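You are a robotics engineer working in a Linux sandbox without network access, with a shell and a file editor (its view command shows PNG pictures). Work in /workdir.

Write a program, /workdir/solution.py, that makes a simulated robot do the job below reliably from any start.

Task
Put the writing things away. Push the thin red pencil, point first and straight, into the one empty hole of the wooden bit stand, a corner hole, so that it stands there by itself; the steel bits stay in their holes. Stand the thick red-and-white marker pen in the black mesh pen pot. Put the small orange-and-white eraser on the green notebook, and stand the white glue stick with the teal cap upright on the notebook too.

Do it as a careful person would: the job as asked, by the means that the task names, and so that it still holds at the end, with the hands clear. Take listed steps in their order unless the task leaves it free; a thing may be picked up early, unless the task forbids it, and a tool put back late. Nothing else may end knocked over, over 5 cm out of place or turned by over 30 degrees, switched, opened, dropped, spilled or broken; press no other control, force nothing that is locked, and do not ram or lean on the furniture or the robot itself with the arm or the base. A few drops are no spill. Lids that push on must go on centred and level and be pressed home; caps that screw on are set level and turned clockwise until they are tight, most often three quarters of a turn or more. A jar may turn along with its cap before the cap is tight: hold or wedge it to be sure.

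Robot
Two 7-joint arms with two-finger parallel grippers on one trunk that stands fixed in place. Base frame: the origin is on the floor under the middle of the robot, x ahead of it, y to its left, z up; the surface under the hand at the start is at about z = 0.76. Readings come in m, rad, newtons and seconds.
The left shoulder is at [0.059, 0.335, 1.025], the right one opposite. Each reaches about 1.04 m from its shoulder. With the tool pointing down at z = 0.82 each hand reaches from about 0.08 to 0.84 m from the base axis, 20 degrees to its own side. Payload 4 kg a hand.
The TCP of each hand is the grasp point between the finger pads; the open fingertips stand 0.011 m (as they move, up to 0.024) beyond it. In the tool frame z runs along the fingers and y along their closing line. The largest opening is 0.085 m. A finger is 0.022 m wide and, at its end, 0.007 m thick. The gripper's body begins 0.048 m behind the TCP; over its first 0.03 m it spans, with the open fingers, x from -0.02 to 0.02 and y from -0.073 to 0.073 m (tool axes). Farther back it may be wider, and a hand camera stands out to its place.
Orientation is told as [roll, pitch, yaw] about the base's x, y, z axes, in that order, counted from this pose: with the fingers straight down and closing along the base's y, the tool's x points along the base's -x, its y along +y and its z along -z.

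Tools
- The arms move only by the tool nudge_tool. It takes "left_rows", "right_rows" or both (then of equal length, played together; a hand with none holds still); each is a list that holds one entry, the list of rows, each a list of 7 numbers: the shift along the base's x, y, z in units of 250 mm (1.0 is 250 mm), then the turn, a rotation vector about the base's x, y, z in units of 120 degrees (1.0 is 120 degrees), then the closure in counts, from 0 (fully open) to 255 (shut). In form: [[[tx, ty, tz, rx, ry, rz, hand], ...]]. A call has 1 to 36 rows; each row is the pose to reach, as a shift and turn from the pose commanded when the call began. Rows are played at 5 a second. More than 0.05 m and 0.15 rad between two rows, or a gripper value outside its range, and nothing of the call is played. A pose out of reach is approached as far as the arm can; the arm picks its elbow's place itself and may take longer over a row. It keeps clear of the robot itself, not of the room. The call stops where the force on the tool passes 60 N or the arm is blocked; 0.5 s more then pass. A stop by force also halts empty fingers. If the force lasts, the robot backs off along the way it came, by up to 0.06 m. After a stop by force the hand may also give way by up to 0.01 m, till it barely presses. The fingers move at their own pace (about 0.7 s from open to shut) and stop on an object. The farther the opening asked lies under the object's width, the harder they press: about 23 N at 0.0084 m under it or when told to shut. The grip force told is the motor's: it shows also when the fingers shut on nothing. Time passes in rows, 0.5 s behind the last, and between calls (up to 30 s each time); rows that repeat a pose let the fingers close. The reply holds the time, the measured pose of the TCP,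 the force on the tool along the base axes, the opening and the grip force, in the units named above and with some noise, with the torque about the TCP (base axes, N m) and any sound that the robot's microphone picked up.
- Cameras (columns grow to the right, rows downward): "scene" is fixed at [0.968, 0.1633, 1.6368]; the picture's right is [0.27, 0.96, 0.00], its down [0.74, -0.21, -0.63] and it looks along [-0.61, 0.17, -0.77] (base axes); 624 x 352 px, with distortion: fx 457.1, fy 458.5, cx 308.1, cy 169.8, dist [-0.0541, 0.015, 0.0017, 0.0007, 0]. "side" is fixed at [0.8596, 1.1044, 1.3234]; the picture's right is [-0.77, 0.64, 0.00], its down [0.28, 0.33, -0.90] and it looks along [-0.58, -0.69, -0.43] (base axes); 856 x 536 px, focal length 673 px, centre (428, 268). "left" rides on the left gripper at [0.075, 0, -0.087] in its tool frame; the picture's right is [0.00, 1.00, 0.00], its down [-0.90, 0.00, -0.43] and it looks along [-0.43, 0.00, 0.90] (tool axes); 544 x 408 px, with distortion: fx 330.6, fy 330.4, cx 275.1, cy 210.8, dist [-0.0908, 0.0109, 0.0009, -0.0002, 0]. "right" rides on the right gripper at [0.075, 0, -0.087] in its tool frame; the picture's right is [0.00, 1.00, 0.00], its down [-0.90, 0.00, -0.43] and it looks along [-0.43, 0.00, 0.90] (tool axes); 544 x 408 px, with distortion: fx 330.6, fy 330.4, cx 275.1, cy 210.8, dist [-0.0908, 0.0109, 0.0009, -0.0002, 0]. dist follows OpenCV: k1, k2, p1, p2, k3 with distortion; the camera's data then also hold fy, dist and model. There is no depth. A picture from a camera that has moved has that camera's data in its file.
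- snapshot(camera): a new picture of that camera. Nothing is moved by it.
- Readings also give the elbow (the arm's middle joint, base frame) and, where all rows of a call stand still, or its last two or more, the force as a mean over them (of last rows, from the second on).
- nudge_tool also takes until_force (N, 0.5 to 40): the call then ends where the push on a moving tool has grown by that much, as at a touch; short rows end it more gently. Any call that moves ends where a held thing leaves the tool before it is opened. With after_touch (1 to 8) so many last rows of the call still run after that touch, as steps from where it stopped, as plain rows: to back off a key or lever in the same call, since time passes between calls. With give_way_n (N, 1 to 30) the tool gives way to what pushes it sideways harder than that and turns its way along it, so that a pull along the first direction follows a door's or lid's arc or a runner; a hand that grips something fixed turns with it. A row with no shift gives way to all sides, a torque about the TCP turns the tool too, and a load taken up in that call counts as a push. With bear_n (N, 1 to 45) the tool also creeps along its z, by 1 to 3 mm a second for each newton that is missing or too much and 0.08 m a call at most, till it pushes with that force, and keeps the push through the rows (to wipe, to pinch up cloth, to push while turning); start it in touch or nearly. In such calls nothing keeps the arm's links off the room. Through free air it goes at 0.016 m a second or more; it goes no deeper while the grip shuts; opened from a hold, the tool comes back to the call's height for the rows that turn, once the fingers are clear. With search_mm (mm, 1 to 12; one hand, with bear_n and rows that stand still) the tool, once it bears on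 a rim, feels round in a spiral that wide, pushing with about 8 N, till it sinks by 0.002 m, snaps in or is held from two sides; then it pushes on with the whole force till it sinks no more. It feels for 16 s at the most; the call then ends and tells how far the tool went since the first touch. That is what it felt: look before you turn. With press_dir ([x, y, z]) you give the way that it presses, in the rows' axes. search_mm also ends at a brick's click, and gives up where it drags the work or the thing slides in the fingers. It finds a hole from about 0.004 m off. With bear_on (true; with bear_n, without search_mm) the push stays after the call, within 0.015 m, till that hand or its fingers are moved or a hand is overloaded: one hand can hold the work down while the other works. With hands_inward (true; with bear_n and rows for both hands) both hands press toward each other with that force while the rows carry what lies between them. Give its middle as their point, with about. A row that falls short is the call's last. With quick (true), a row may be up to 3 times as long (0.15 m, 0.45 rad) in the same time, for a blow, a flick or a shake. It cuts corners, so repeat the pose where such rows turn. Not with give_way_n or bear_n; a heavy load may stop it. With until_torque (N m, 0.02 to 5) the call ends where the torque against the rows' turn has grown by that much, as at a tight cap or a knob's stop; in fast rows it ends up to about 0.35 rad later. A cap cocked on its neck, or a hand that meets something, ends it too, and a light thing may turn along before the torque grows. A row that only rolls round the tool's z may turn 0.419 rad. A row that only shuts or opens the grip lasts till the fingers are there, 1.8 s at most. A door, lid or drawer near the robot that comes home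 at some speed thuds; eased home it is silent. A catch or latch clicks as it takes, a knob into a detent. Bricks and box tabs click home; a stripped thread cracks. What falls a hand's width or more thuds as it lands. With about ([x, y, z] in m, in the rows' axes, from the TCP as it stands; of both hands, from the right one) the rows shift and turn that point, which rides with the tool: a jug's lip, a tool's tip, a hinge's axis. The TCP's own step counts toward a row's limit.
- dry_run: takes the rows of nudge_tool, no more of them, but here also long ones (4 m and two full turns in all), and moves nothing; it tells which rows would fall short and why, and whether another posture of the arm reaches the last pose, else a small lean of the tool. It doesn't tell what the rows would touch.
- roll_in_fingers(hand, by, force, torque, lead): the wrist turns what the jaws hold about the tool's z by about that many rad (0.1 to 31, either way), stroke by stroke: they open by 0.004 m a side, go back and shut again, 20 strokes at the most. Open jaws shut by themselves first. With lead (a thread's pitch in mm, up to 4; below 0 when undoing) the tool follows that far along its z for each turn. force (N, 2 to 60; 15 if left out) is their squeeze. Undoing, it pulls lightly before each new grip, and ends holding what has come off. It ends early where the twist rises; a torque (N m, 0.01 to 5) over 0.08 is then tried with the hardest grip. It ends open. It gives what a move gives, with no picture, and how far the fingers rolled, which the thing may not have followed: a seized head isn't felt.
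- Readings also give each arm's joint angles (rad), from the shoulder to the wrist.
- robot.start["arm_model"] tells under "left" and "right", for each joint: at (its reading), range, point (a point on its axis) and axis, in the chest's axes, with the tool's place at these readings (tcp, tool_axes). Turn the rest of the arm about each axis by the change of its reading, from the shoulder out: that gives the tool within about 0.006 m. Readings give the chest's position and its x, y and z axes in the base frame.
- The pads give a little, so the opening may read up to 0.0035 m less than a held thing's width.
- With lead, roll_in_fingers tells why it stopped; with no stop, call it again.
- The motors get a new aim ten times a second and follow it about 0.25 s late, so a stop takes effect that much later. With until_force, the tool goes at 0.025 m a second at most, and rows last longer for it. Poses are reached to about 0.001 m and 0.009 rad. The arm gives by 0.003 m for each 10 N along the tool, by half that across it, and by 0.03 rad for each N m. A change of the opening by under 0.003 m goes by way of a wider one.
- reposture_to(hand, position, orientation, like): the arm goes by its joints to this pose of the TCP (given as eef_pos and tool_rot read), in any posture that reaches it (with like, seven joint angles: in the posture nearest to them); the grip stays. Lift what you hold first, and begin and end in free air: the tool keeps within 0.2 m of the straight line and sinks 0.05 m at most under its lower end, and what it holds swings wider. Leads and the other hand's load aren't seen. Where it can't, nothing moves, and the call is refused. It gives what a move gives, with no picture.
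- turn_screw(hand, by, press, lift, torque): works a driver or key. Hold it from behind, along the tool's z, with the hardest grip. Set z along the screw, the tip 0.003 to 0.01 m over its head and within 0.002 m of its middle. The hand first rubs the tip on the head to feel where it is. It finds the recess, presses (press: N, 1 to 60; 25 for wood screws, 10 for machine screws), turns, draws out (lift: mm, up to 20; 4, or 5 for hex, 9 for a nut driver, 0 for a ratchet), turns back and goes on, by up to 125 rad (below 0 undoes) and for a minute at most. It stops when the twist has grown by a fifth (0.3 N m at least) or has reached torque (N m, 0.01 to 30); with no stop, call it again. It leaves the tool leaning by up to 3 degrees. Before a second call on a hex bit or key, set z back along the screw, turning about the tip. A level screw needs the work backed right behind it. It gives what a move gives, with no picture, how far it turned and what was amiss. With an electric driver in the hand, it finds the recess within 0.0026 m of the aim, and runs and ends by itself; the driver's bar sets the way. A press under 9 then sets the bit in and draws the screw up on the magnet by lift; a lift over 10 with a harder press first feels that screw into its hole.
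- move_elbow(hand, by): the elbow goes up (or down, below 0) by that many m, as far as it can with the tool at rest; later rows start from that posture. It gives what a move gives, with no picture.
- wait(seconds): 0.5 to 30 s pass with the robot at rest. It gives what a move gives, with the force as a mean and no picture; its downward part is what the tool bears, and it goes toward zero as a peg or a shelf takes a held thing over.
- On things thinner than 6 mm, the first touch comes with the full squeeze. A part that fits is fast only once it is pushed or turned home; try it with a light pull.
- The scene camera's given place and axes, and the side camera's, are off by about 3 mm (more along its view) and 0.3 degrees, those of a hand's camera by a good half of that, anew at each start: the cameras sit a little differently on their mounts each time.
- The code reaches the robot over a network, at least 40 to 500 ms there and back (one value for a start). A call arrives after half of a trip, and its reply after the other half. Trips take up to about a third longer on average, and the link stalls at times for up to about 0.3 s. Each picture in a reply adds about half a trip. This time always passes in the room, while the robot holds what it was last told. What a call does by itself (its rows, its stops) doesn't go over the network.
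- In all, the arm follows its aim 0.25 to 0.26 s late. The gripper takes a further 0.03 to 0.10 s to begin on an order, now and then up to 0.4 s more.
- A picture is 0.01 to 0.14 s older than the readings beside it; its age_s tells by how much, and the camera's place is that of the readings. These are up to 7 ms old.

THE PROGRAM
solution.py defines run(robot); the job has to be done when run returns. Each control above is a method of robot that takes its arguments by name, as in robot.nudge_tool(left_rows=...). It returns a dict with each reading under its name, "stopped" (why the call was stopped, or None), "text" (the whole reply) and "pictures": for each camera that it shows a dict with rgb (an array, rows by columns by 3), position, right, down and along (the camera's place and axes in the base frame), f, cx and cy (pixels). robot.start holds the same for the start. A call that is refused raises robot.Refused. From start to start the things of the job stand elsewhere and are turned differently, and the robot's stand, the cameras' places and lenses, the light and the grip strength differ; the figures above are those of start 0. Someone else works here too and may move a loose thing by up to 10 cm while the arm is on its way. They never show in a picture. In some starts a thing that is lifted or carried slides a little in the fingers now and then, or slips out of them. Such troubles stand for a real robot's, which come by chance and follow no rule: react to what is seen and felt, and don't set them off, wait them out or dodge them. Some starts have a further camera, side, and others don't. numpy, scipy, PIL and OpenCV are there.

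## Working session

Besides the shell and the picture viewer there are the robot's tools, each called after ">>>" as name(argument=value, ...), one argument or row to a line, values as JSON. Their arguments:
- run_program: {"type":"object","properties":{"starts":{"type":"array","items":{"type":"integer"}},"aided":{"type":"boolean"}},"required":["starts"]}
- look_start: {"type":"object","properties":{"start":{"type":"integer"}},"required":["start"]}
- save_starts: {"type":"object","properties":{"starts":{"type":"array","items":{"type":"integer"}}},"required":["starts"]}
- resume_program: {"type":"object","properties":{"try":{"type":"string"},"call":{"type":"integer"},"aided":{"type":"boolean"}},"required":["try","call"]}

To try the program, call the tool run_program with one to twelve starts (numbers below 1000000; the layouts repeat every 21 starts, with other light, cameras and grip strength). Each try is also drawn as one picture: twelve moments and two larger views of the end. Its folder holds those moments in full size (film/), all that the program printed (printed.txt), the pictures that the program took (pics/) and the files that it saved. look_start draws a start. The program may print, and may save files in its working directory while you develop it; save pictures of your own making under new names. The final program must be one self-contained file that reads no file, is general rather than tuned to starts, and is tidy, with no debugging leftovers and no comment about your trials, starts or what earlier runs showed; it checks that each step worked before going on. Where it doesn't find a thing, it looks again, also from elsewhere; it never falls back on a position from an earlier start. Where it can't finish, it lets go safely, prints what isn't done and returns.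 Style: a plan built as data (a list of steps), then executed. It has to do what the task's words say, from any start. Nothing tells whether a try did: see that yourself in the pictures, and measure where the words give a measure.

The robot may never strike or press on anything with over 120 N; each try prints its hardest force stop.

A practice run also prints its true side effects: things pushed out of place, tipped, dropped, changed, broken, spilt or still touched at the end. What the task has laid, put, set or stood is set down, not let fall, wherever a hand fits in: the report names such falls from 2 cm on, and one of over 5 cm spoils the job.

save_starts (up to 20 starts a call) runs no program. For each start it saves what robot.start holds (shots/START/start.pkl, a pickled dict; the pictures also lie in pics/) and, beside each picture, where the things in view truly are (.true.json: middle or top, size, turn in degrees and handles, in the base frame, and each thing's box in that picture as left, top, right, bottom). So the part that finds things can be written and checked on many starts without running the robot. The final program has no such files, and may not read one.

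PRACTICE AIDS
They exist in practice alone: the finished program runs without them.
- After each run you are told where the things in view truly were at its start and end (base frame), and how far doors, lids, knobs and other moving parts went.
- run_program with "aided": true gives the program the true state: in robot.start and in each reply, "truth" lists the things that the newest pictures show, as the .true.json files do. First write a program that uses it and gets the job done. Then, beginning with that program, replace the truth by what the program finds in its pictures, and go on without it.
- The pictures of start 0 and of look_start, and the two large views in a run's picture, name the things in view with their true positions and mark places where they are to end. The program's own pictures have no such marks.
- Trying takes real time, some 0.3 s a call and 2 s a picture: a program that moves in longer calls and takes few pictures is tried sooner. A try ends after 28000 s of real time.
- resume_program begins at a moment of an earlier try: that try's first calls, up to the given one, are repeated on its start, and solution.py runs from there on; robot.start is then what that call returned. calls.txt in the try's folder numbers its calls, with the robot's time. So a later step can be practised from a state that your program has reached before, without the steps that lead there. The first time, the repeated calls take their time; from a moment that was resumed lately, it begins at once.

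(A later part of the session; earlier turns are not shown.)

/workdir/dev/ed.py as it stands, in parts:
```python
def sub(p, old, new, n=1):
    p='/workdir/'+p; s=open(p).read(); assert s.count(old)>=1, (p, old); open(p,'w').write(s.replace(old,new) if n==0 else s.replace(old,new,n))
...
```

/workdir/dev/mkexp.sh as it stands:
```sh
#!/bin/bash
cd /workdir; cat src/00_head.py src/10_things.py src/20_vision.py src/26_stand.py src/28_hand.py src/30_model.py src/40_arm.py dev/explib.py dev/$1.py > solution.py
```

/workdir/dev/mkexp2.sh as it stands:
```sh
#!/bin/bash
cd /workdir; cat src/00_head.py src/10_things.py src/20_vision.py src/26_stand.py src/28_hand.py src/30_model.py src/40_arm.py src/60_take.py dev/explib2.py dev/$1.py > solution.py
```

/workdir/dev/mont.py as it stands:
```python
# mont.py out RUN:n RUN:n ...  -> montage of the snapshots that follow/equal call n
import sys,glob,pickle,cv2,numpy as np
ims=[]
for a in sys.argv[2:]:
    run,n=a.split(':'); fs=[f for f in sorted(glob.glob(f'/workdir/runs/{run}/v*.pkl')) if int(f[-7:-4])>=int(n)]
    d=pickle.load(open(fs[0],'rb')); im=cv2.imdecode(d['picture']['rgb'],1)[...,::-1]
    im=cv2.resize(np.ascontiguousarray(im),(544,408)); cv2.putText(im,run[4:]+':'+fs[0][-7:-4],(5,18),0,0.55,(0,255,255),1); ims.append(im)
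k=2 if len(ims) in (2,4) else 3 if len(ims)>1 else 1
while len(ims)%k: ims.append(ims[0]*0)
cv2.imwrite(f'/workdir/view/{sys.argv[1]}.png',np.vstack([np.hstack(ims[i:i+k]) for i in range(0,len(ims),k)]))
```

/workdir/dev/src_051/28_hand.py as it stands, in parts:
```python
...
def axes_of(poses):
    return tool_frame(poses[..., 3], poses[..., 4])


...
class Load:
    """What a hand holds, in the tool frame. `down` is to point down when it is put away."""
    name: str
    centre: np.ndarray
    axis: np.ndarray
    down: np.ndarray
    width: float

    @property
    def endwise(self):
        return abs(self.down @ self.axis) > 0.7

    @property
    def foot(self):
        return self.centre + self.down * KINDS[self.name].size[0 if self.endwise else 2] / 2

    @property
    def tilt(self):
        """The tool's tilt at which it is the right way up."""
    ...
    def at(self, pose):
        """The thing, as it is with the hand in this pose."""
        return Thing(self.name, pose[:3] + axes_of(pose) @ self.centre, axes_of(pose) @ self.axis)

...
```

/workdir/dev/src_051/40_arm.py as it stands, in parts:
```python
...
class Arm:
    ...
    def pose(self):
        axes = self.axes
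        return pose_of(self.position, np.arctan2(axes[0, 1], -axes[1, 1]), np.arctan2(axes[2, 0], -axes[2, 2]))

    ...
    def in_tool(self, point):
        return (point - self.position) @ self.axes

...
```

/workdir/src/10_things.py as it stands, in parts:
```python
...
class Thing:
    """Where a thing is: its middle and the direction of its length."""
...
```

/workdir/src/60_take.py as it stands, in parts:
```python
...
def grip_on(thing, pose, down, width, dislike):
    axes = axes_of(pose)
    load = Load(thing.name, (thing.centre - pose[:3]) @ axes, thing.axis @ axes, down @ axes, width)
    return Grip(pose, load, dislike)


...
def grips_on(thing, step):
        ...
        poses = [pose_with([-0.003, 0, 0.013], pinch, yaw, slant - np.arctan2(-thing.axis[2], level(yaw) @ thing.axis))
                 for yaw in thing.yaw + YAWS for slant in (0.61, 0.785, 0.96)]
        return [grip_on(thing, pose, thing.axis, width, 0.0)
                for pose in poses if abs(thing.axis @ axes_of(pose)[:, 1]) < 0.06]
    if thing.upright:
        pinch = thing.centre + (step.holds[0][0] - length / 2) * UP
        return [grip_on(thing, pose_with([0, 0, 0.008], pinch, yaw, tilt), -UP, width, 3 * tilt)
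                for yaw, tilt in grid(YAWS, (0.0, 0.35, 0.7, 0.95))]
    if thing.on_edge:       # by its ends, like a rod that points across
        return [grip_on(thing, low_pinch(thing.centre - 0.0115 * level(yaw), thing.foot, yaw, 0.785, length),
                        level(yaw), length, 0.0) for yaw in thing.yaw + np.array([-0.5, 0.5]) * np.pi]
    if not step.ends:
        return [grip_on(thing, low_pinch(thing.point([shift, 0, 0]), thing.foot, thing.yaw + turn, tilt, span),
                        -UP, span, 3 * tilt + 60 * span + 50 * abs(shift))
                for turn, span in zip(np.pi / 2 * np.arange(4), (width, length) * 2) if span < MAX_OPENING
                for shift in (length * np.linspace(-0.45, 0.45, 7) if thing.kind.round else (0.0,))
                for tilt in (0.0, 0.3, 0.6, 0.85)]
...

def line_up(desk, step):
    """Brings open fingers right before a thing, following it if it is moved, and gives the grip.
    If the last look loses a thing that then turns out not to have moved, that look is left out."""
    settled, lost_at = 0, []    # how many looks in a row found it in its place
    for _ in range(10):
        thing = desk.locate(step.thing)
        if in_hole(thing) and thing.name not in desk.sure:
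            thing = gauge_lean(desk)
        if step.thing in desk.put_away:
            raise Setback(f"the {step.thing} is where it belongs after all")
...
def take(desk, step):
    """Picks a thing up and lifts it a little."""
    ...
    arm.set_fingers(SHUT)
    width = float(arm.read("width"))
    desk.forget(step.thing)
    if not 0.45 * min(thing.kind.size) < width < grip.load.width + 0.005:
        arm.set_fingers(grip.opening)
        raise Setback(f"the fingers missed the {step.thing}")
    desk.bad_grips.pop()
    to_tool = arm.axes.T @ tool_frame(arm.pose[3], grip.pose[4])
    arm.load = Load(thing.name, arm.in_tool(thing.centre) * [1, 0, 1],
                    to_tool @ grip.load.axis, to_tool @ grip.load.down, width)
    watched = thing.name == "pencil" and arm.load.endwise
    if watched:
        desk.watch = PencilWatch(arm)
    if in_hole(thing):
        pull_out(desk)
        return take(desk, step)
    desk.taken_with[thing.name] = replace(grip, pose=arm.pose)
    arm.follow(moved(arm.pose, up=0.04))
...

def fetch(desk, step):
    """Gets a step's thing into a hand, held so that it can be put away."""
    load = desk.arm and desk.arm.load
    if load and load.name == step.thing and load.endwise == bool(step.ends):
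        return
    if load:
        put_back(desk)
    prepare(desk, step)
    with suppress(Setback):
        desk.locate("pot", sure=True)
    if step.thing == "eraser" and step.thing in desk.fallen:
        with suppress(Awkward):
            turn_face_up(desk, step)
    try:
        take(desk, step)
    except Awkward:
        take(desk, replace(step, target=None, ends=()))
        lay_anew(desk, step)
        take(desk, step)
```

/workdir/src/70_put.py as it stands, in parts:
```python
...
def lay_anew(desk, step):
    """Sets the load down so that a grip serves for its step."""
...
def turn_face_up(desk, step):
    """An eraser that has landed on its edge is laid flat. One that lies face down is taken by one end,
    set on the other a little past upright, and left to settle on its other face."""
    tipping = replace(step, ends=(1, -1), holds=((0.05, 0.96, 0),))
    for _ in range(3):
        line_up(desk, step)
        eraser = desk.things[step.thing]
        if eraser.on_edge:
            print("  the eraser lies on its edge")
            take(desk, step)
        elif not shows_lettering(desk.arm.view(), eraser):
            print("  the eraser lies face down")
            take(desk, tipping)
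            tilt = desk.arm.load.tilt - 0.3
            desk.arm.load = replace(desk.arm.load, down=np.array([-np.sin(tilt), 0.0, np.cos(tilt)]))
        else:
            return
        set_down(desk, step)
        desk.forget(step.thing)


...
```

>>> run_program(
  starts=[223,224,225,226,227,228,229,230,231,232,233,234],
  aided=true,
)

```text
start 223: the program ran to its end; ended at 172 s after 102 calls; force stops 0; side effects: none; picture: runs/056_start223/film.png
truly, at the start (base frame, m): pencil middle [0.509, -0.014, 0.764], turned -135.0 degrees; stand hole for the size eight star bit top [0.626, -0.021, 0.77], turned -135.0 degrees; marker pen middle [0.651, 0.127, 0.769], turned -135.0 degrees; pen pot middle [0.325, -0.189, 0.809], turned 68.0 degrees; eraser middle [0.894, 0.221, 0.766], turned 119.0 degrees; notebook middle [0.838, 0.056, 0.766], turned 132.0 degrees; glue stick middle [0.552, -0.163, 0.808], turned 170.0 degrees; small cross bit middle [0.558, -0.088, 0.783], turned -45.0 degrees; narrow flat bit middle [0.576, -0.107, 0.783], turned -45.0 degrees; size twenty star bit middle [0.575, -0.071, 0.783], turned -45.0 degrees; four millimetre hex bit middle [0.593, -0.09, 0.783], turned -45.0 degrees; size fifteen star bit middle [0.592, -0.054, 0.783], turned -45.0 degrees; three millimetre hex bit middle [0.61, -0.073, 0.783], turned -45.0 degrees; screw test block middle [0.587, -0.304, 0.77], turned -129.0 degrees; bit stand middle [0.601, -0.064, 0.769], turned -135.0 degrees; size ten star bit middle [0.609, -0.037, 0.783], turned -45.0 degrees
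truly, at the end (base frame, m): pencil middle [0.627, -0.025, 0.856], turned 117.0 degrees; stand hole for the size eight star bit top [0.626, -0.021, 0.77], turned -135.0 degrees; marker pen middle [0.325, -0.186, 0.831], turned -116.0 degrees; pen pot middle [0.325, -0.189, 0.809], turned 68.0 degrees; eraser middle [0.821, 0.005, 0.779], turned 117.0 degrees; notebook middle [0.838, 0.056, 0.766], turned 132.0 degrees; glue stick middle [0.818, 0.084, 0.821], turned -119.0 degrees; right lamp switch middle [0.571, -1.018, 1.124], turned to 9.0 degrees (shut -9.0, open 9.0); ring light switch middle [0.61, -0.978, 1.124], turned to 9.0 degrees (shut -9.0, open 9.0)
truly, parts that move: right lamp switch turns from -9 (shut) to 9 (open) degrees: 9 at the start, 9 to 9 on the way, 9 at the end; ring light switch turns from -9 (shut) to 9 (open) degrees: 9 at the start, 9 to 9 on the way, 9 at the end

start 224: the program ran to its end; ended at 185 s after 136 calls; force stops 0; side effects: none; picture: runs/056_start224/film.png
truly, at the start (base frame, m): pencil middle [0.509, 0.057, 0.764], turned -135.0 degrees; stand hole for the size eight star bit top [0.626, 0.05, 0.77], turned -135.0 degrees; marker pen middle [0.651, 0.198, 0.769], turned -135.0 degrees; pen pot middle [0.335, -0.171, 0.809], turned -73.0 degrees; eraser middle [0.727, 0.27, 0.766], turned 126.0 degrees; notebook middle [0.868, -0.03, 0.766], turned 54.0 degrees; glue stick middle [0.495, 0.089, 0.808], turned 123.0 degrees; small cross bit middle [0.558, -0.018, 0.783], turned -45.0 degrees; narrow flat bit middle [0.576, -0.036, 0.783], turned -45.0 degrees; size twenty star bit middle [0.575, -0.001, 0.783], turned -45.0 degrees
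truly, at the end (base frame, m): pencil middle [0.629, 0.045, 0.856], turned 121.0 degrees; stand hole for the size eight star bit top [0.627, 0.048, 0.77], turned -136.0 degrees; marker pen middle [0.341, -0.16, 0.828], turned 62.0 degrees; pen pot middle [0.336, -0.171, 0.809], turned -73.0 degrees; eraser middle [0.827, -0.001, 0.779], turned 145.0 degrees; notebook middle [0.868, -0.03, 0.766], turned 54.0 degrees; glue stick middle [0.869, -0.065, 0.821], turned 173.0 degrees; right lamp switch middle [0.571, -0.947, 1.124], turned to 9.0 degrees (shut -9.0, open 9.0); ring light switch middle [0.61, -0.907, 1.124], turned to 9.0 degrees (shut -9.0, open 9.0); left lamp switch middle [0.65, -0.868, 1.124], turned to 9.0 degrees (shut -9.0, open 9.0)
truly, parts that move: right lamp switch turns from -9 (shut) to 9 (open) degrees: 9 at the start, 9 to 9 on the way, 9 at the end; ring light switch turns from -9 (shut) to 9 (open) degrees: 9 at the start, 9 to 9 on the way, 9 at the end; left lamp switch turns from -9 (shut) to 9 (open) degrees: 9 at the start, 9 to 9 on the way, 9 at the end
  the eraser slipped out of the fingers

start 225: the program ran to its end; ended at 164 s after 103 calls; force stops 0; side effects: none; picture: runs/056_start225/film.png
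truly, at the start (base frame, m): pencil middle [0.544, -0.049, 0.764], turned -135.0 degrees; stand hole for the size eight star bit top [0.661, -0.056, 0.77], turned -135.0 degrees; marker pen middle [0.686, 0.092, 0.769], turned -135.0 degrees; pen pot middle [0.537, -0.262, 0.809], turned -13.0 degrees; eraser middle [0.776, 0.228, 0.766], turned -57.0 degrees; notebook middle [0.875, 0.006, 0.766], turned 49.0 degrees; glue stick middle [0.531, -0.012, 0.808], turned -165.0 degrees; small cross bit middle [0.593, -0.124, 0.783], turned -45.0 degrees; narrow flat bit middle [0.612, -0.142, 0.783], turned -45.0 degrees; size twenty star bit middle [0.61, -0.107, 0.783], turned -45.0 degrees; four millimetre hex bit middle [0.629, -0.125, 0.783], turned -45.0 degrees; size fifteen star bit middle [0.627, -0.09, 0.783], turned -45.0 degrees; three millimetre hex bit middle [0.646, -0.108, 0.783], turned -45.0 degrees; bit stand middle [0.636, -0.099, 0.769], turned -135.0 degrees; size ten star bit middle [0.644, -0.073, 0.783], turned -45.0 degrees; two and a half millimetre hex bit middle [0.663, -0.091, 0.783], turned -45.0 degrees
truly, at the end (base frame, m): pencil middle [0.659, -0.054, 0.856], turned -51.0 degrees; stand hole for the size eight star bit top [0.661, -0.056, 0.77], turned -135.0 degrees; marker pen middle [0.538, -0.271, 0.831], turned -71.0 degrees; pen pot middle [0.537, -0.262, 0.809], turned -13.0 degrees; eraser middle [0.839, 0.038, 0.779], turned 5.0 degrees; notebook middle [0.875, 0.006, 0.766], turned 49.0 degrees; glue stick middle [0.896, -0.009, 0.821], turned 167.0 degrees

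start 226: the program ran to its end; ended at 158 s after 105 calls; force stops 0; side effects: none; picture: runs/056_start226/film.png
truly, at the start (base frame, m): pencil middle [0.544, 0.021, 0.764], turned -135.0 degrees; stand hole for the size eight star bit top [0.661, 0.015, 0.77], turned -135.0 degrees; marker pen middle [0.686, 0.163, 0.769], turned -135.0 degrees; pen pot middle [0.498, -0.226, 0.809], turned 71.0 degrees; eraser middle [0.837, 0.364, 0.766], turned -160.0 degrees; notebook middle [0.928, -0.006, 0.766], turned -122.0 degrees; glue stick middle [0.355, -0.211, 0.808], turned -70.0 degrees; small cross bit middle [0.593, -0.053, 0.783], turned -45.0 degrees; narrow flat bit middle [0.612, -0.071, 0.783], turned -45.0 degrees; size twenty star bit middle [0.61, -0.036, 0.783], turned -45.0 degrees; four millimetre hex bit middle [0.629, -0.054, 0.783], turned -45.0 degrees; right slotted screw middle [0.6, -0.297, 0.777], turned -129.0 degrees; size fifteen star bit middle [0.627, -0.019, 0.783], turned -45.0 degrees; screw test block middle [0.622, -0.269, 0.77], turned -129.0 degrees; three millimetre hex bit middle [0.646, -0.037, 0.783], turned -45.0 degrees; bit stand middle [0.636, -0.028, 0.769], turned -135.0 degrees
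truly, at the end (base frame, m): pencil middle [0.663, 0.011, 0.856], turned 121.0 degrees; stand hole for the size eight star bit top [0.661, 0.015, 0.77], turned -135.0 degrees; marker pen middle [0.495, -0.227, 0.831], turned -100.0 degrees; pen pot middle [0.498, -0.226, 0.809], turned 71.0 degrees; eraser middle [0.883, 0.019, 0.779], turned 149.0 degrees; notebook middle [0.928, -0.006, 0.766], turned -122.0 degrees; glue stick middle [0.951, -0.023, 0.821], turned 34.0 degrees; right lamp switch middle [0.606, -0.982, 1.124], turned to 9.0 degrees (shut -9.0, open 9.0)
truly, parts that move: right lamp switch turns from -9 (shut) to 9 (open) degrees: 9 at the start, 9 to 9 on the way, 9 at the end

start 227: the program ran to its end; ended at 154 s after 100 calls; force stops 0; side effects: none; picture: runs/056_start227/film.png
truly, at the start (base frame, m): pencil middle [0.32, 0.35, 0.764], turned -90.0 degrees; stand hole for the size eight star bit top [0.407, 0.428, 0.77], turned -90.0 degrees; marker pen middle [0.32, 0.55, 0.769], turned -90.0 degrees; pen pot middle [0.394, 0.202, 0.809], turned 10.0 degrees; eraser middle [0.318, 0.878, 0.766], turned 28.0 degrees; notebook middle [0.55, 0.579, 0.766], turned -6.0 degrees; glue stick middle [0.283, 0.297, 0.808], turned 32.0 degrees; screw test block middle [0.58, 0.2, 0.77], turned -84.0 degrees; size ten star bit middle [0.407, 0.404, 0.783], turned 0.0 degrees; two and a half millimetre hex bit middle [0.433, 0.404, 0.783], turned 0.0 degrees; size fifteen star bit middle [0.407, 0.38, 0.783], turned 0.0 degrees; three millimetre hex bit middle [0.433, 0.38, 0.783], turned 0.0 degrees; size twenty star bit middle [0.407, 0.356, 0.783], turned 0.0 degrees; small cross bit middle [0.407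, 0.332, 0.783], turned 0.0 degrees; four millimetre hex bit middle [0.433, 0.356, 0.783], turned 0.0 degrees; bit stand middle [0.42, 0.38, 0.769], turned -90.0 degrees
truly, at the end (base frame, m): pencil middle [0.403, 0.431, 0.856], turned -34.0 degrees; stand hole for the size eight star bit top [0.407, 0.428, 0.77], turned -90.0 degrees; marker pen middle [0.399, 0.198, 0.831], turned -79.0 degrees; pen pot middle [0.394, 0.202, 0.809], turned 10.0 degrees; eraser middle [0.525, 0.632, 0.779], turned -36.0 degrees; notebook middle [0.55, 0.579, 0.766], turned -6.0 degrees; glue stick middle [0.523, 0.552, 0.821], turned 103.0 degrees

start 228: the program ran to its end; ended at 266 s after 157 calls; force stops 0; side effects: none; picture: runs/056_start228/film.png
truly, at the start (base frame, m): pencil middle [0.57, -0.2, 0.764], turned -90.0 degrees; stand hole for the size eight star bit top [0.657, -0.122, 0.77], turned -90.0 degrees; marker pen middle [0.57, 0.0, 0.769], turned -90.0 degrees; pen pot middle [0.618, -0.362, 0.809], turned 174.0 degrees; eraser middle [0.595, 0.394, 0.766], turned 117.0 degrees; notebook middle [0.732, 0.089, 0.766], turned -52.0 degrees; glue stick middle [0.652, -0.44, 0.808], turned -62.0 degrees; small cross bit middle [0.657, -0.218, 0.783], turned 0.0 degrees; size twenty star bit middle [0.657, -0.194, 0.783], turned 0.0 degrees; size fifteen star bit middle [0.657, -0.17, 0.783], turned 0.0 degrees; size ten star bit middle [0.657, -0.146, 0.783], turned 0.0 degrees; four millimetre hex bit middle [0.683, -0.194, 0.783], turned 0.0 degrees; narrow flat bit middle [0.683, -0.218, 0.783], turned 0.0 degrees; three millimetre hex bit middle [0.683, -0.17, 0.783], turned 0.0 degrees; bit stand middle [0.67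, -0.17, 0.769], turned -90.0 degrees; two and a half millimetre hex bit middle [0.683, -0.146, 0.783], turned 0.0 degrees
truly, at the end (base frame, m): pencil middle [0.66, -0.125, 0.856], turned 146.0 degrees; stand hole for the size eight star bit top [0.657, -0.122, 0.77], turned -90.0 degrees; marker pen middle [0.624, -0.369, 0.831], turned -57.0 degrees; pen pot middle [0.618, -0.362, 0.809], turned 174.0 degrees; eraser middle [0.693, 0.057, 0.779], turned 96.0 degrees; notebook middle [0.732, 0.089, 0.766], turned -52.0 degrees; glue stick middle [0.753, 0.102, 0.821], turned -151.0 degrees
truly, parts that move: calliper slide slides from 0 (shut) to 100 (open) mm: -0 at the start, -0 to -0 on the way, -0 at the end
  the pencil slipped out of the fingers
  the eraser slipped out of the fingers

start 229: the program ran to its end; ended at 152 s after 101 calls; force stops 0; side effects: none; picture: runs/056_start229/film.png
truly, at the start (base frame, m): pencil middle [0.544, 0.021, 0.764], turned -135.0 degrees; stand hole for the size eight star bit top [0.661, 0.015, 0.77], turned -135.0 degrees; marker pen middle [0.686, 0.163, 0.769], turned -135.0 degrees; pen pot middle [0.4, -0.081, 0.809], turned -59.0 degrees; eraser middle [0.617, 0.153, 0.766], turned 51.0 degrees; notebook middle [0.881, 0.038, 0.766], turned -136.0 degrees; glue stick middle [0.37, -0.192, 0.808], turned -119.0 degrees; small cross bit middle [0.593, -0.053, 0.783], turned -45.0 degrees; narrow flat bit middle [0.612, -0.071, 0.783], turned -45.0 degrees; size twenty star bit middle [0.61, -0.036, 0.783], turned -45.0 degrees; four millimetre hex bit middle [0.629, -0.054, 0.783], turned -45.0 degrees; right slotted screw middle [0.6, -0.297, 0.777], turned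 -129.0 degrees; left cross screw middle [0.645, -0.241, 0.777], turned -129.0 degrees; screw test block middle [0.622, -0.269, 0.77], turned -129.0 degrees; size fifteen star bit middle [0.627, -0.019, 0.783], turned -45.0 degrees; three millimetre hex bit middle [0.646, -0.037, 0.783], turned -45.0 degrees
truly, at the end (base frame, m): pencil middle [0.664, 0.009, 0.856], turned 118.0 degrees; stand hole for the size eight star bit top [0.663, 0.013, 0.77], turned -136.0 degrees; marker pen middle [0.402, -0.077, 0.831], turned -117.0 degrees; pen pot middle [0.4, -0.081, 0.809], turned -59.0 degrees; eraser middle [0.842, 0.073, 0.779], turned 0.0 degrees; notebook middle [0.881, 0.038, 0.766], turned -136.0 degrees; glue stick middle [0.893, 0.021, 0.821], turned 178.0 degrees; right lamp switch middle [0.606, -0.982, 1.124], turned to 9.0 degrees (shut -9.0, open 9.0)
truly, parts that move: right lamp switch turns from -9 (shut) to 9 (open) degrees: 9 at the start, 9 to 9 on the way, 9 at the end

start 230: the program ran to its end; ended at 166 s after 118 calls; force stops 0; side effects: eraser tipped; picture: runs/056_start230/film.png
truly, at the start (base frame, m): pencil middle [0.509, -0.014, 0.764], turned -135.0 degrees; stand hole for the size eight star bit top [0.626, -0.021, 0.77], turned -135.0 degrees; marker pen middle [0.651, 0.127, 0.769], turned -135.0 degrees; pen pot middle [0.445, -0.242, 0.809], turned 59.0 degrees; eraser middle [0.706, 0.245, 0.766], turned 24.0 degrees; notebook middle [0.849, -0.091, 0.766], turned -130.0 degrees; glue stick middle [0.513, -0.059, 0.808], turned -147.0 degrees; small cross bit middle [0.558, -0.088, 0.783], turned -45.0 degrees; narrow flat bit middle [0.576, -0.107, 0.783], turned -45.0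 degrees; size twenty star bit middle [0.575, -0.071, 0.783], turned -45.0 degrees; four millimetre hex bit middle [0.593, -0.09, 0.783], turned -45.0 degrees; size fifteen star bit middle [0.592, -0.054, 0.783], turned -45.0 degrees; three millimetre hex bit middle [0.61, -0.073, 0.783], turned -45.0 degrees; right cross screw middle [0.594, -0.295, 0.777], turned -129.0 degrees; left slotted screw middle [0.579, -0.313, 0.777], turned -129.0 degrees; right slotted screw middle [0.564, -0.332, 0.777], turned -129.0 degrees
truly, at the end (base frame, m): pencil middle [0.626, -0.025, 0.856], turned 100.0 degrees; stand hole for the size eight star bit top [0.626, -0.022, 0.77], turned -135.0 degrees; marker pen middle [0.454, -0.25, 0.828], turned -62.0 degrees; pen pot middle [0.446, -0.242, 0.809], turned 60.0 degrees; eraser middle [0.719, 0.033, 0.771], turned -22.0 degrees; notebook middle [0.849, -0.091, 0.766], turned -130.0 degrees; glue stick middle [0.803, -0.06, 0.821], turned -111.0 degrees; right lamp switch middle [0.571, -1.018, 1.124], turned to 9.0 degrees (shut -9.0, open 9.0); ring light switch middle [0.61, -0.978, 1.124], turned to 9.0 degrees (shut -9.0, open 9.0)
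truly, parts that move: right lamp switch turns from -9 (shut) to 9 (open) degrees: 9 at the start, 9 to 9 on the way, 9 at the end; ring light switch turns from -9 (shut) to 9 (open) degrees: 9 at the start, 9 to 9 on the way, 9 at the end
  the marker slipped out of the fingers
  the marker slipped out of the fingers over the pot
  the eraser slipped out of the fingers
  no grip on the eraser serves
  no grip on the eraser serves
  no grip on the eraser serves
  no grip on the eraser serves
  no grip on the eraser serves
  no grip on the eraser serves
  no grip on the eraser serves
  no grip on the eraser serves
  no grip on the eraser serves
  no grip on the eraser serves
  no grip on the eraser serves
  no grip on the eraser serves
  no grip on the eraser serves
  no grip on the eraser serves
  no grip on the eraser serves
  no grip on the eraser serves
  no grip on the eraser serves
  no grip on the eraser serves
  no grip on the eraser serves
  no grip on the eraser serves
  no grip on the eraser serves
  no grip on the eraser serves
  no grip on the eraser serves
  no grip on the eraser serves
  no grip on the eraser serves
  no grip on the eraser serves
  no grip on the eraser serves
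  no grip on the eraser serves
  no grip on the eraser serves
NOT DONE: put the eraser on the notebook

start 231: the program ran to its end; ended at 221 s after 115 calls; force stops 0; side effects: none; picture: runs/056_start231/film.png
truly, at the start (base frame, m): pencil middle [0.32, 0.35, 0.764], turned -90.0 degrees; stand hole for the size eight star bit top [0.407, 0.428, 0.77], turned -90.0 degrees; marker pen middle [0.32, 0.55, 0.769], turned -90.0 degrees; pen pot middle [0.39, 0.243, 0.809], turned 107.0 degrees; eraser middle [0.33, 0.765, 0.766], turned -62.0 degrees; notebook middle [0.55, 0.592, 0.766], turned 88.0 degrees; glue stick middle [0.436, 0.132, 0.808], turned 0.0 degrees; two millimetre hex bit middle [0.433, 0.428, 0.783], turned 0.0 degrees; size ten star bit middle [0.407, 0.404, 0.783], turned 0.0 degrees; two and a half millimetre hex bit middle [0.433, 0.404, 0.783], turned 0.0 degrees; size fifteen star bit middle [0.407, 0.38, 0.783], turned 0.0 degrees; three millimetre hex bit middle [0.433, 0.38, 0.783], turned 0.0 degrees; four millimetre hex bit middle [0.433, 0.356, 0.783], turned 0.0 degrees; size twenty star bit middle [0.407, 0.356, 0.783], turned 0.0 degrees; bit stand middle [0.42, 0.38, 0.769], turned -90.0 degrees; small cross bit middle [0.407, 0.332, 0.783], turned 0.0 degrees
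truly, at the end (base frame, m): pencil middle [0.403, 0.43, 0.856], turned -28.0 degrees; stand hole for the size eight star bit top [0.406, 0.428, 0.77], turned -90.0 degrees; marker pen middle [0.39, 0.248, 0.831], turned -41.0 degrees; pen pot middle [0.39, 0.243, 0.809], turned 107.0 degrees; eraser middle [0.498, 0.599, 0.779], turned -17.0 degrees; notebook middle [0.55, 0.592, 0.766], turned 88.0 degrees; glue stick middle [0.571, 0.595, 0.821], turned -40.0 degrees
  the marker slipped out of the fingers

start 232: the program ran to its end; ended at 162 s after 118 calls; force stops 0; side effects: none; picture: runs/056_start232/film.png
truly, at the start (base frame, m): pencil middle [0.37, 0.45, 0.764], turned -90.0 degrees; stand hole for the size eight star bit top [0.457, 0.528, 0.77], turned -90.0 degrees; marker pen middle [0.37, 0.65, 0.769], turned -90.0 degrees; pen pot middle [0.453, 0.314, 0.809], turned -82.0 degrees; eraser middle [0.473, 0.959, 0.766], turned 131.0 degrees; notebook middle [0.625, 0.685, 0.766], turned -54.0 degrees; glue stick middle [0.337, 0.176, 0.808], turned 101.0 degrees; size twenty star bit middle [0.457, 0.456, 0.783], turned 0.0 degrees; size fifteen star bit middle [0.457, 0.48, 0.783], turned 0.0 degrees; small cross bit middle [0.457, 0.432, 0.783], turned 0.0 degrees; size ten star bit middle [0.457, 0.504, 0.783], turned 0.0 degrees; four millimetre hex bit middle [0.483, 0.456, 0.783], turned 0.0 degrees; three millimetre hex bit middle [0.483, 0.48, 0.783], turned 0.0 degrees; narrow flat bit middle [0.483, 0.432, 0.783], turned 0.0 degrees; two and a half millimetre hex bit middle [0.483, 0.504, 0.783], turned 0.0 degrees; two millimetre hex bit middle [0.483, 0.528, 0.783], turned 0.0 degrees
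truly, at the end (base frame, m): pencil middle [0.454, 0.526, 0.856], turned 20.0 degrees; stand hole for the size eight star bit top [0.457, 0.528, 0.77], turned -90.0 degrees; marker pen middle [0.451, 0.31, 0.831], turned 70.0 degrees; pen pot middle [0.453, 0.314, 0.809], turned -82.0 degrees; eraser middle [0.588, 0.653, 0.779], turned 83.0 degrees; notebook middle [0.625, 0.685, 0.766], turned -54.0 degrees; glue stick middle [0.629, 0.718, 0.821], turned 46.0 degrees; size ten star bit middle [0.457, 0.504, 0.783], turned 0.0 degrees
  the eraser slipped out of the fingers

start 233: the program ran to its end; ended at 282 s after 164 calls; force stops 0; side effects: none; picture: runs/056_start233/film.png
truly, at the start (base frame, m): pencil middle [0.544, 0.092, 0.764], turned -135.0 degrees; stand hole for the size eight star bit top [0.661, 0.086, 0.77], turned -135.0 degrees; marker pen middle [0.686, 0.233, 0.769], turned -135.0 degrees; pen pot middle [0.321, -0.083, 0.809], turned 14.0 degrees; eraser middle [0.808, 0.434, 0.766], turned 93.0 degrees; notebook middle [0.859, 0.159, 0.766], turned 45.0 degrees; glue stick middle [0.431, -0.052, 0.808], turned -30.0 degrees; small cross bit middle [0.593, 0.018, 0.783], turned -45.0 degrees; narrow flat bit middle [0.612, -0.001, 0.783], turned -45.0 degrees; size twenty star bit middle [0.61, 0.035, 0.783], turned -45.0 degrees; four millimetre hex bit middle [0.629, 0.016, 0.783], turned -45.0 degrees; size fifteen star bit middle [0.627, 0.052, 0.783], turned -45.0 degrees; screw test block middle [0.622, -0.198, 0.77], turned -129.0 degrees; three millimetre hex bit middle [0.646, 0.033, 0.783], turned -45.0 degrees; bit stand middle [0.636, 0.043, 0.769], turned -135.0 degrees; size ten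 star bit middle [0.644, 0.069, 0.783], turned -45.0 degrees
truly, at the end (base frame, m): pencil middle [0.66, 0.084, 0.856], turned 108.0 degrees; stand hole for the size eight star bit top [0.66, 0.087, 0.77], turned -134.0 degrees; marker pen middle [0.323, -0.079, 0.831], turned -117.0 degrees; pen pot middle [0.321, -0.083, 0.809], turned 14.0 degrees; eraser middle [0.824, 0.199, 0.779], turned 58.0 degrees; notebook middle [0.859, 0.159, 0.766], turned 45.0 degrees; glue stick middle [0.876, 0.148, 0.821], turned 59.0 degrees; right lamp switch middle [0.606, -0.911, 1.124], turned to 9.0 degrees (shut -9.0, open 9.0); ring light switch middle [0.646, -0.872, 1.124], turned to 9.0 degrees (shut -9.0, open 9.0)
truly, parts that move: right lamp switch turns from -9 (shut) to 9 (open) degrees: 9 at the start, 9 to 9 on the way, 9 at the end; ring light switch turns from -9 (shut) to 9 (open) degrees: 9 at the start, 9 to 9 on the way, 9 at the end
  the pencil didn't stand by itself

start 234: the program ran to its end; ended at 174 s after 122 calls; force stops 0; side effects: none; picture: runs/056_start234/film.png
truly, at the start (base frame, m): pencil middle [0.58, -0.014, 0.764], turned -135.0 degrees; stand hole for the size eight star bit top [0.697, -0.02, 0.77], turned -135.0 degrees; marker pen middle [0.721, 0.127, 0.769], turned -135.0 degrees; pen pot middle [0.354, -0.182, 0.809], turned 43.0 degrees; eraser middle [0.873, 0.152, 0.766], turned -66.0 degrees; notebook middle [0.964, -0.115, 0.766], turned -150.0 degrees; glue stick middle [0.535, -0.183, 0.808], turned -143.0 degrees; small cross bit middle [0.629, -0.088, 0.783], turned -45.0 degrees; left slotted screw middle [0.65, -0.313, 0.777], turned -129.0 degrees; narrow flat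 bit middle [0.647, -0.107, 0.783], turned -45.0 degrees; screw test block middle [0.658, -0.304, 0.77], turned -129.0 degrees; size twenty star bit middle [0.646, -0.071, 0.783], turned -45.0 degrees; size fifteen star bit middle [0.663, -0.054, 0.783], turned -45.0 degrees; size ten star bit middle [0.68, -0.037, 0.783], turned -45.0 degrees; four millimetre hex bit middle [0.664, -0.09, 0.783], turned -45.0 degrees; bit stand middle [0.672, -0.064, 0.769], turned -135.0 degrees
truly, at the end (base frame, m): pencil middle [0.7, -0.028, 0.856], turned 108.0 degrees; stand hole for the size eight star bit top [0.699, -0.024, 0.77], turned -137.0 degrees; marker pen middle [0.353, -0.181, 0.831], turned -111.0 degrees; pen pot middle [0.354, -0.182, 0.809], turned 43.0 degrees; eraser middle [0.914, -0.089, 0.779], turned -45.0 degrees; notebook middle [0.964, -0.115, 0.766], turned -150.0 degrees; glue stick middle [0.95, -0.154, 0.821], turned 153.0 degrees
  the marker slipped out of the fingers
```

```bash
cd /workdir && awk '/eraser slipped/{c++} c>=1' runs/056_start230/log.txt | grep -v best_route | cut -c1-140 | head -24; grep -B6 "eraser slipped" runs/056_start230/log.txt | cut -c1-140; n=$(awk '/eraser slipped/{c++} c>=1' runs/056_start230/log.txt | grep -m2 snap | sed 's/#\([0-9]*\).*/056_start230:\1/'); python dev/mont.py a $n
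```

```text
>>>   the eraser slipped out of the fingers
#86 t121.9 nudge l n1 p[0.7255 0.0086 0.9897] y-25 t34 w0.03 f[-0.8 0.2 0.1] q[0.4 1.2 -0.4 0.7 0.3]
#87 t123.5 nudge l n5 p[0.7244 0.0108 1.0600] y-25 t34 w0.03 f[0.1 -0.1 0.3] q[0.4 1.1 -0.4 0.9 0.2]
#88 snap left
      TRUTH eraser [0.706 0.245 0.766] -> [0.719 0.033 0.771] yaw 24.0->-22.0 tilt 90 z [0.76, 0.782]
    see eraser 0.99 [0.717 0.033] EDGE err [-2 -0 0] -2.7
    best_grip left [0.72 0.05 0.78 -2.00 0.79] w0.062 cost 124.0 cpu 0.0
#90 t126.2 nudge l n6 p[0.6696 0.0596 0.9709] y-30 t12 w0.03 f[0.9 -0.8 0.5] q[0.4 1.0 -0.3 1.2 0.3]
#91 snap left
    see eraser 0.99 [0.717 0.034] EDGE err [-2 1 0] 0.3
    see glue 0.86 [0.514 -0.058] up err [1 1 0]
    best_grip left [0.72 0.05 0.78 -1.95 0.79] w0.062 cost 119.7 cpu 0.0
    best_grip left [0.72 0.05 0.78 -1.95 0.79] w0.062 cost 119.7 cpu 0.0
    best_grip left [0.72 0.05 0.78 -1.95 0.79] w0.062 cost 115.3 cpu 0.0
>>>   no grip on the eraser serves
#92 t128.4 nudge l n5 p[0.6696 0.0599 1.0404] y-30 t12 w0.03 f[1.2 1.0 0.0] q[0.4 0.8 -0.3 1.4 0.3]
    best_grip left [0.72 0.05 0.78 -1.95 0.79] w0.062 cost 119.7 cpu 0.0
    best_grip left [0.72 0.05 0.78 -1.95 0.79] w0.062 cost 119.7 cpu 0.0
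    best_grip left [0.72 0.05 0.78 -1.95 0.79] w0.062 cost 115.3 cpu 0.0
>>>   no grip on the eraser serves
    best_grip left [0.72 0.05 0.78 -1.95 0.79] w0.062 cost 119.7 cpu 0.0
    best_grip left [0.72 0.05 0.78 -1.95 0.79] w0.062 cost 119.7 cpu 0.0
    best_grip left [0.72 0.05 0.78 -1.95 0.79] w0.062 cost 115.3 cpu 0.0
>>>   no grip on the eraser serves
    best_grip left [0.70 0.24 0.79 0.42 0.60] w0.022 cost 6.5 cpu 0.3
#81 t114.4 nudge l n6 uf p[0.6979 0.2414 0.7877] y24 t34 w0.0479 f[0.1 0.3 -0.1] q[0.7 1.7 -0.6 0.2 -0.3]
#82 t115.6 nudge l n1 p[0.6984 0.2418 0.7882] y24 t34 w0.022 f[0.5 0.2 0.1] q[0.7 1.7 -0.6 0.2 -0.3]
#83 t117.0 nudge l n4 p[0.6972 0.2412 0.8277] y24 t34 w0.022 f[-0.1 -0.9 -0.3] q[0.8 1.7 -0.6 0.3 -0.3]
    best_route to [0.72 0.01 0.99 -0.44 0.60] cost 2.1 cpu 0.4
#85 t120.6 nudge l n10 p[0.7256 0.0087 0.9896] y-25 t34 w0.0 f[-0.6 -0.7 0.4] q[0.4 1.2 -0.4 0.7 0.3] STOP stopped in row 10 (left hand): th
>>>   the eraser slipped out of the fingers
```

View /workdir/view/a.png

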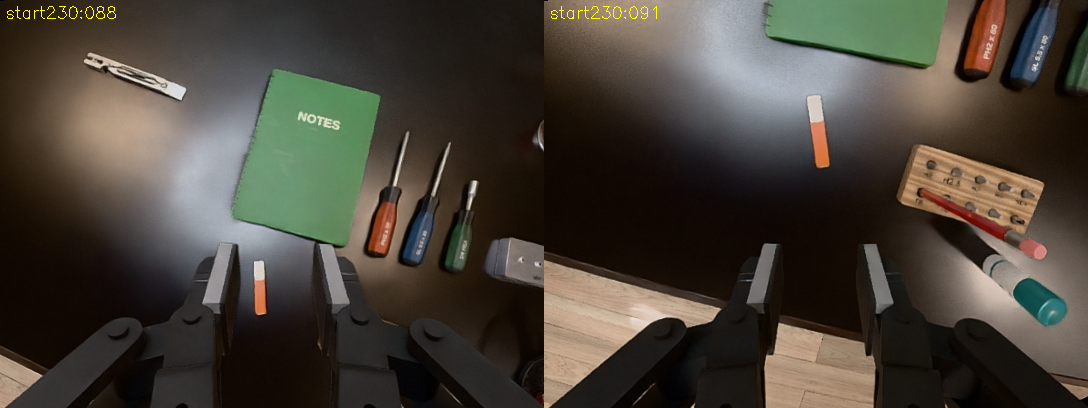

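```bash
cd /workdir && python - <<'E'
import sys; sys.path.insert(0,'dev')
from ed import sub
p='src/28_hand.py'
sub(p,'''    width: float

    @property
    def endwise''','''    width: float
    on_edge: bool = False

    @property
    def endwise''')
sub(p,'''        return Thing(self.name, pose[:3] + axes_of(pose) @ self.centre, axes_of(pose) @ self.axis)''','''        axes = axes_of(pose)
        return Thing(self.name, pose[:3] + axes @ self.centre, axes @ self.axis, on_edge=self.on_edge)''')
p='src/60_take.py'
sub(p,'''    axes = axes_of(pose)
    load = Load(thing.name, (thing.centre - pose[:3]) @ axes, thing.axis @ axes, down @ axes, width)
''','''    axes, stays_on_edge = axes_of(pose), thing.on_edge and down[2] < 0
    load = Load(thing.name, (thing.centre - pose[:3]) @ axes, thing.axis @ axes, down @ axes, width, stays_on_edge)
''')
sub(p,'''    if thing.on_edge:       # by its ends, like a rod that points across''','''    if thing.on_edge and step.target:       # by its ends, like a rod that points across''')
sub(p,'''    arm.load = Load(thing.name, arm.in_tool(thing.centre) * [1, 0, 1],
                    to_tool @ grip.load.axis, to_tool @ grip.load.down, width)''','''    arm.load = replace(grip.load, centre=arm.in_tool(thing.centre) * [1, 0, 1],
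                       axis=to_tool @ grip.load.axis, down=to_tool @ grip.load.down, width=width)''')
sub(p,'''def fetch(desk, step):''','''def get_hold(desk, step):
    """Takes a thing. If no grip serves for its step where it lies, it is first laid elsewhere."""
    try:
        take(desk, step)
    except Awkward:
        take(desk, replace(step, target=None, ends=()))
        lay_anew(desk, step)
        take(desk, step)


def fetch(desk, step):''')
sub(p,'''            turn_face_up(desk, step)
    try:
        take(desk, step)
    except Awkward:
        take(desk, replace(step, target=None, ends=()))
        lay_anew(desk, step)
        take(desk, step)''','''            turn_face_up(desk, step)
    get_hold(desk, step)''')
p='src/70_put.py'
sub(p,'''        line_up(desk, step)
        eraser =''','''        line_up(desk, replace(step, target=None))
        eraser =''')
sub(p,'''its edge")
            take(desk, step)''','''its edge")
            get_hold(desk, step)''')
sub(p,'            take(desk, tipping)','            get_hold(desk, tipping)')
E
awk 'length>120{print FILENAME": "FNR}' src/*.py; sed -n 85,88p runs/056_start230/calls.txt; dev/res.sh '_FALLEN=["eraser"]; _HAND="left"; _STEPS=["eraser"]; _PENCIL=(0.626,-0.023); _FIRST={"eraser":([0.706,0.245,0.766],24)}'
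```

```text
85 120.6 s nudge_tool
86 121.9 s nudge_tool
87 123.5 s nudge_tool
88 123.7 s snapshot
2037 solution.py
```

>>> resume_program(
  try="056_start230",
  call=87,
  aided=true,
)

```text
start 230: the program ran to its end; ended at 281 s after 110 calls; force stops 0; side effects: none; picture: runs/057_start230/film.png
truly, at the start (base frame, m): pencil middle [0.509, -0.014, 0.764], turned -135.0 degrees; stand hole for the size eight star bit top [0.626, -0.021, 0.77], turned -135.0 degrees; marker pen middle [0.651, 0.127, 0.769], turned -135.0 degrees; pen pot middle [0.445, -0.242, 0.809], turned 59.0 degrees; eraser middle [0.706, 0.245, 0.766], turned 24.0 degrees; notebook middle [0.849, -0.091, 0.766], turned -130.0 degrees; glue stick middle [0.513, -0.059, 0.808], turned -147.0 degrees; small cross bit middle [0.558, -0.088, 0.783], turned -45.0 degrees; narrow flat bit middle [0.576, -0.107, 0.783], turned -45.0 degrees; size twenty star bit middle [0.575, -0.071, 0.783], turned -45.0 degrees; four millimetre hex bit middle [0.593, -0.09, 0.783], turned -45.0 degrees; size fifteen star bit middle [0.592, -0.054, 0.783], turned -45.0 degrees; three millimetre hex bit middle [0.61, -0.073, 0.783], turned -45.0 degrees; right cross screw middle [0.594, -0.295, 0.777], turned -129.0 degrees; left slotted screw middle [0.579, -0.313, 0.777], turned -129.0 degrees; right slotted screw middle [0.564, -0.332, 0.777], turned -129.0 degrees
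truly, at the end (base frame, m): pencil middle [0.536, -0.007, 0.764], turned 12.0 degrees; stand hole for the size eight star bit top [0.626, -0.022, 0.77], turned -135.0 degrees; marker pen middle [0.454, -0.25, 0.828], turned -62.0 degrees; pen pot middle [0.446, -0.242, 0.809], turned 60.0 degrees; eraser middle [0.825, -0.034, 0.779], turned -54.0 degrees; notebook middle [0.849, -0.091, 0.766], turned -130.0 degrees; glue stick middle [0.513, -0.059, 0.808], turned -147.0 degrees; right lamp switch middle [0.571, -1.018, 1.124], turned to 9.0 degrees (shut -9.0, open 9.0); ring light switch middle [0.61, -0.978, 1.124], turned to 9.0 degrees (shut -9.0, open 9.0)
truly, parts that move: right lamp switch turns from -9 (shut) to 9 (open) degrees: 9 at the start, 9 to 9 on the way, 9 at the end; ring light switch turns from -9 (shut) to 9 (open) degrees: 9 at the start, 9 to 9 on the way, 9 at the end
['arm_model', 'chest axes', 'chest position', 'pictures', 'stopped', 'text', 'time_s', 'truth']
  the eraser lies on its edge
  the eraser slipped out of the fingers
```

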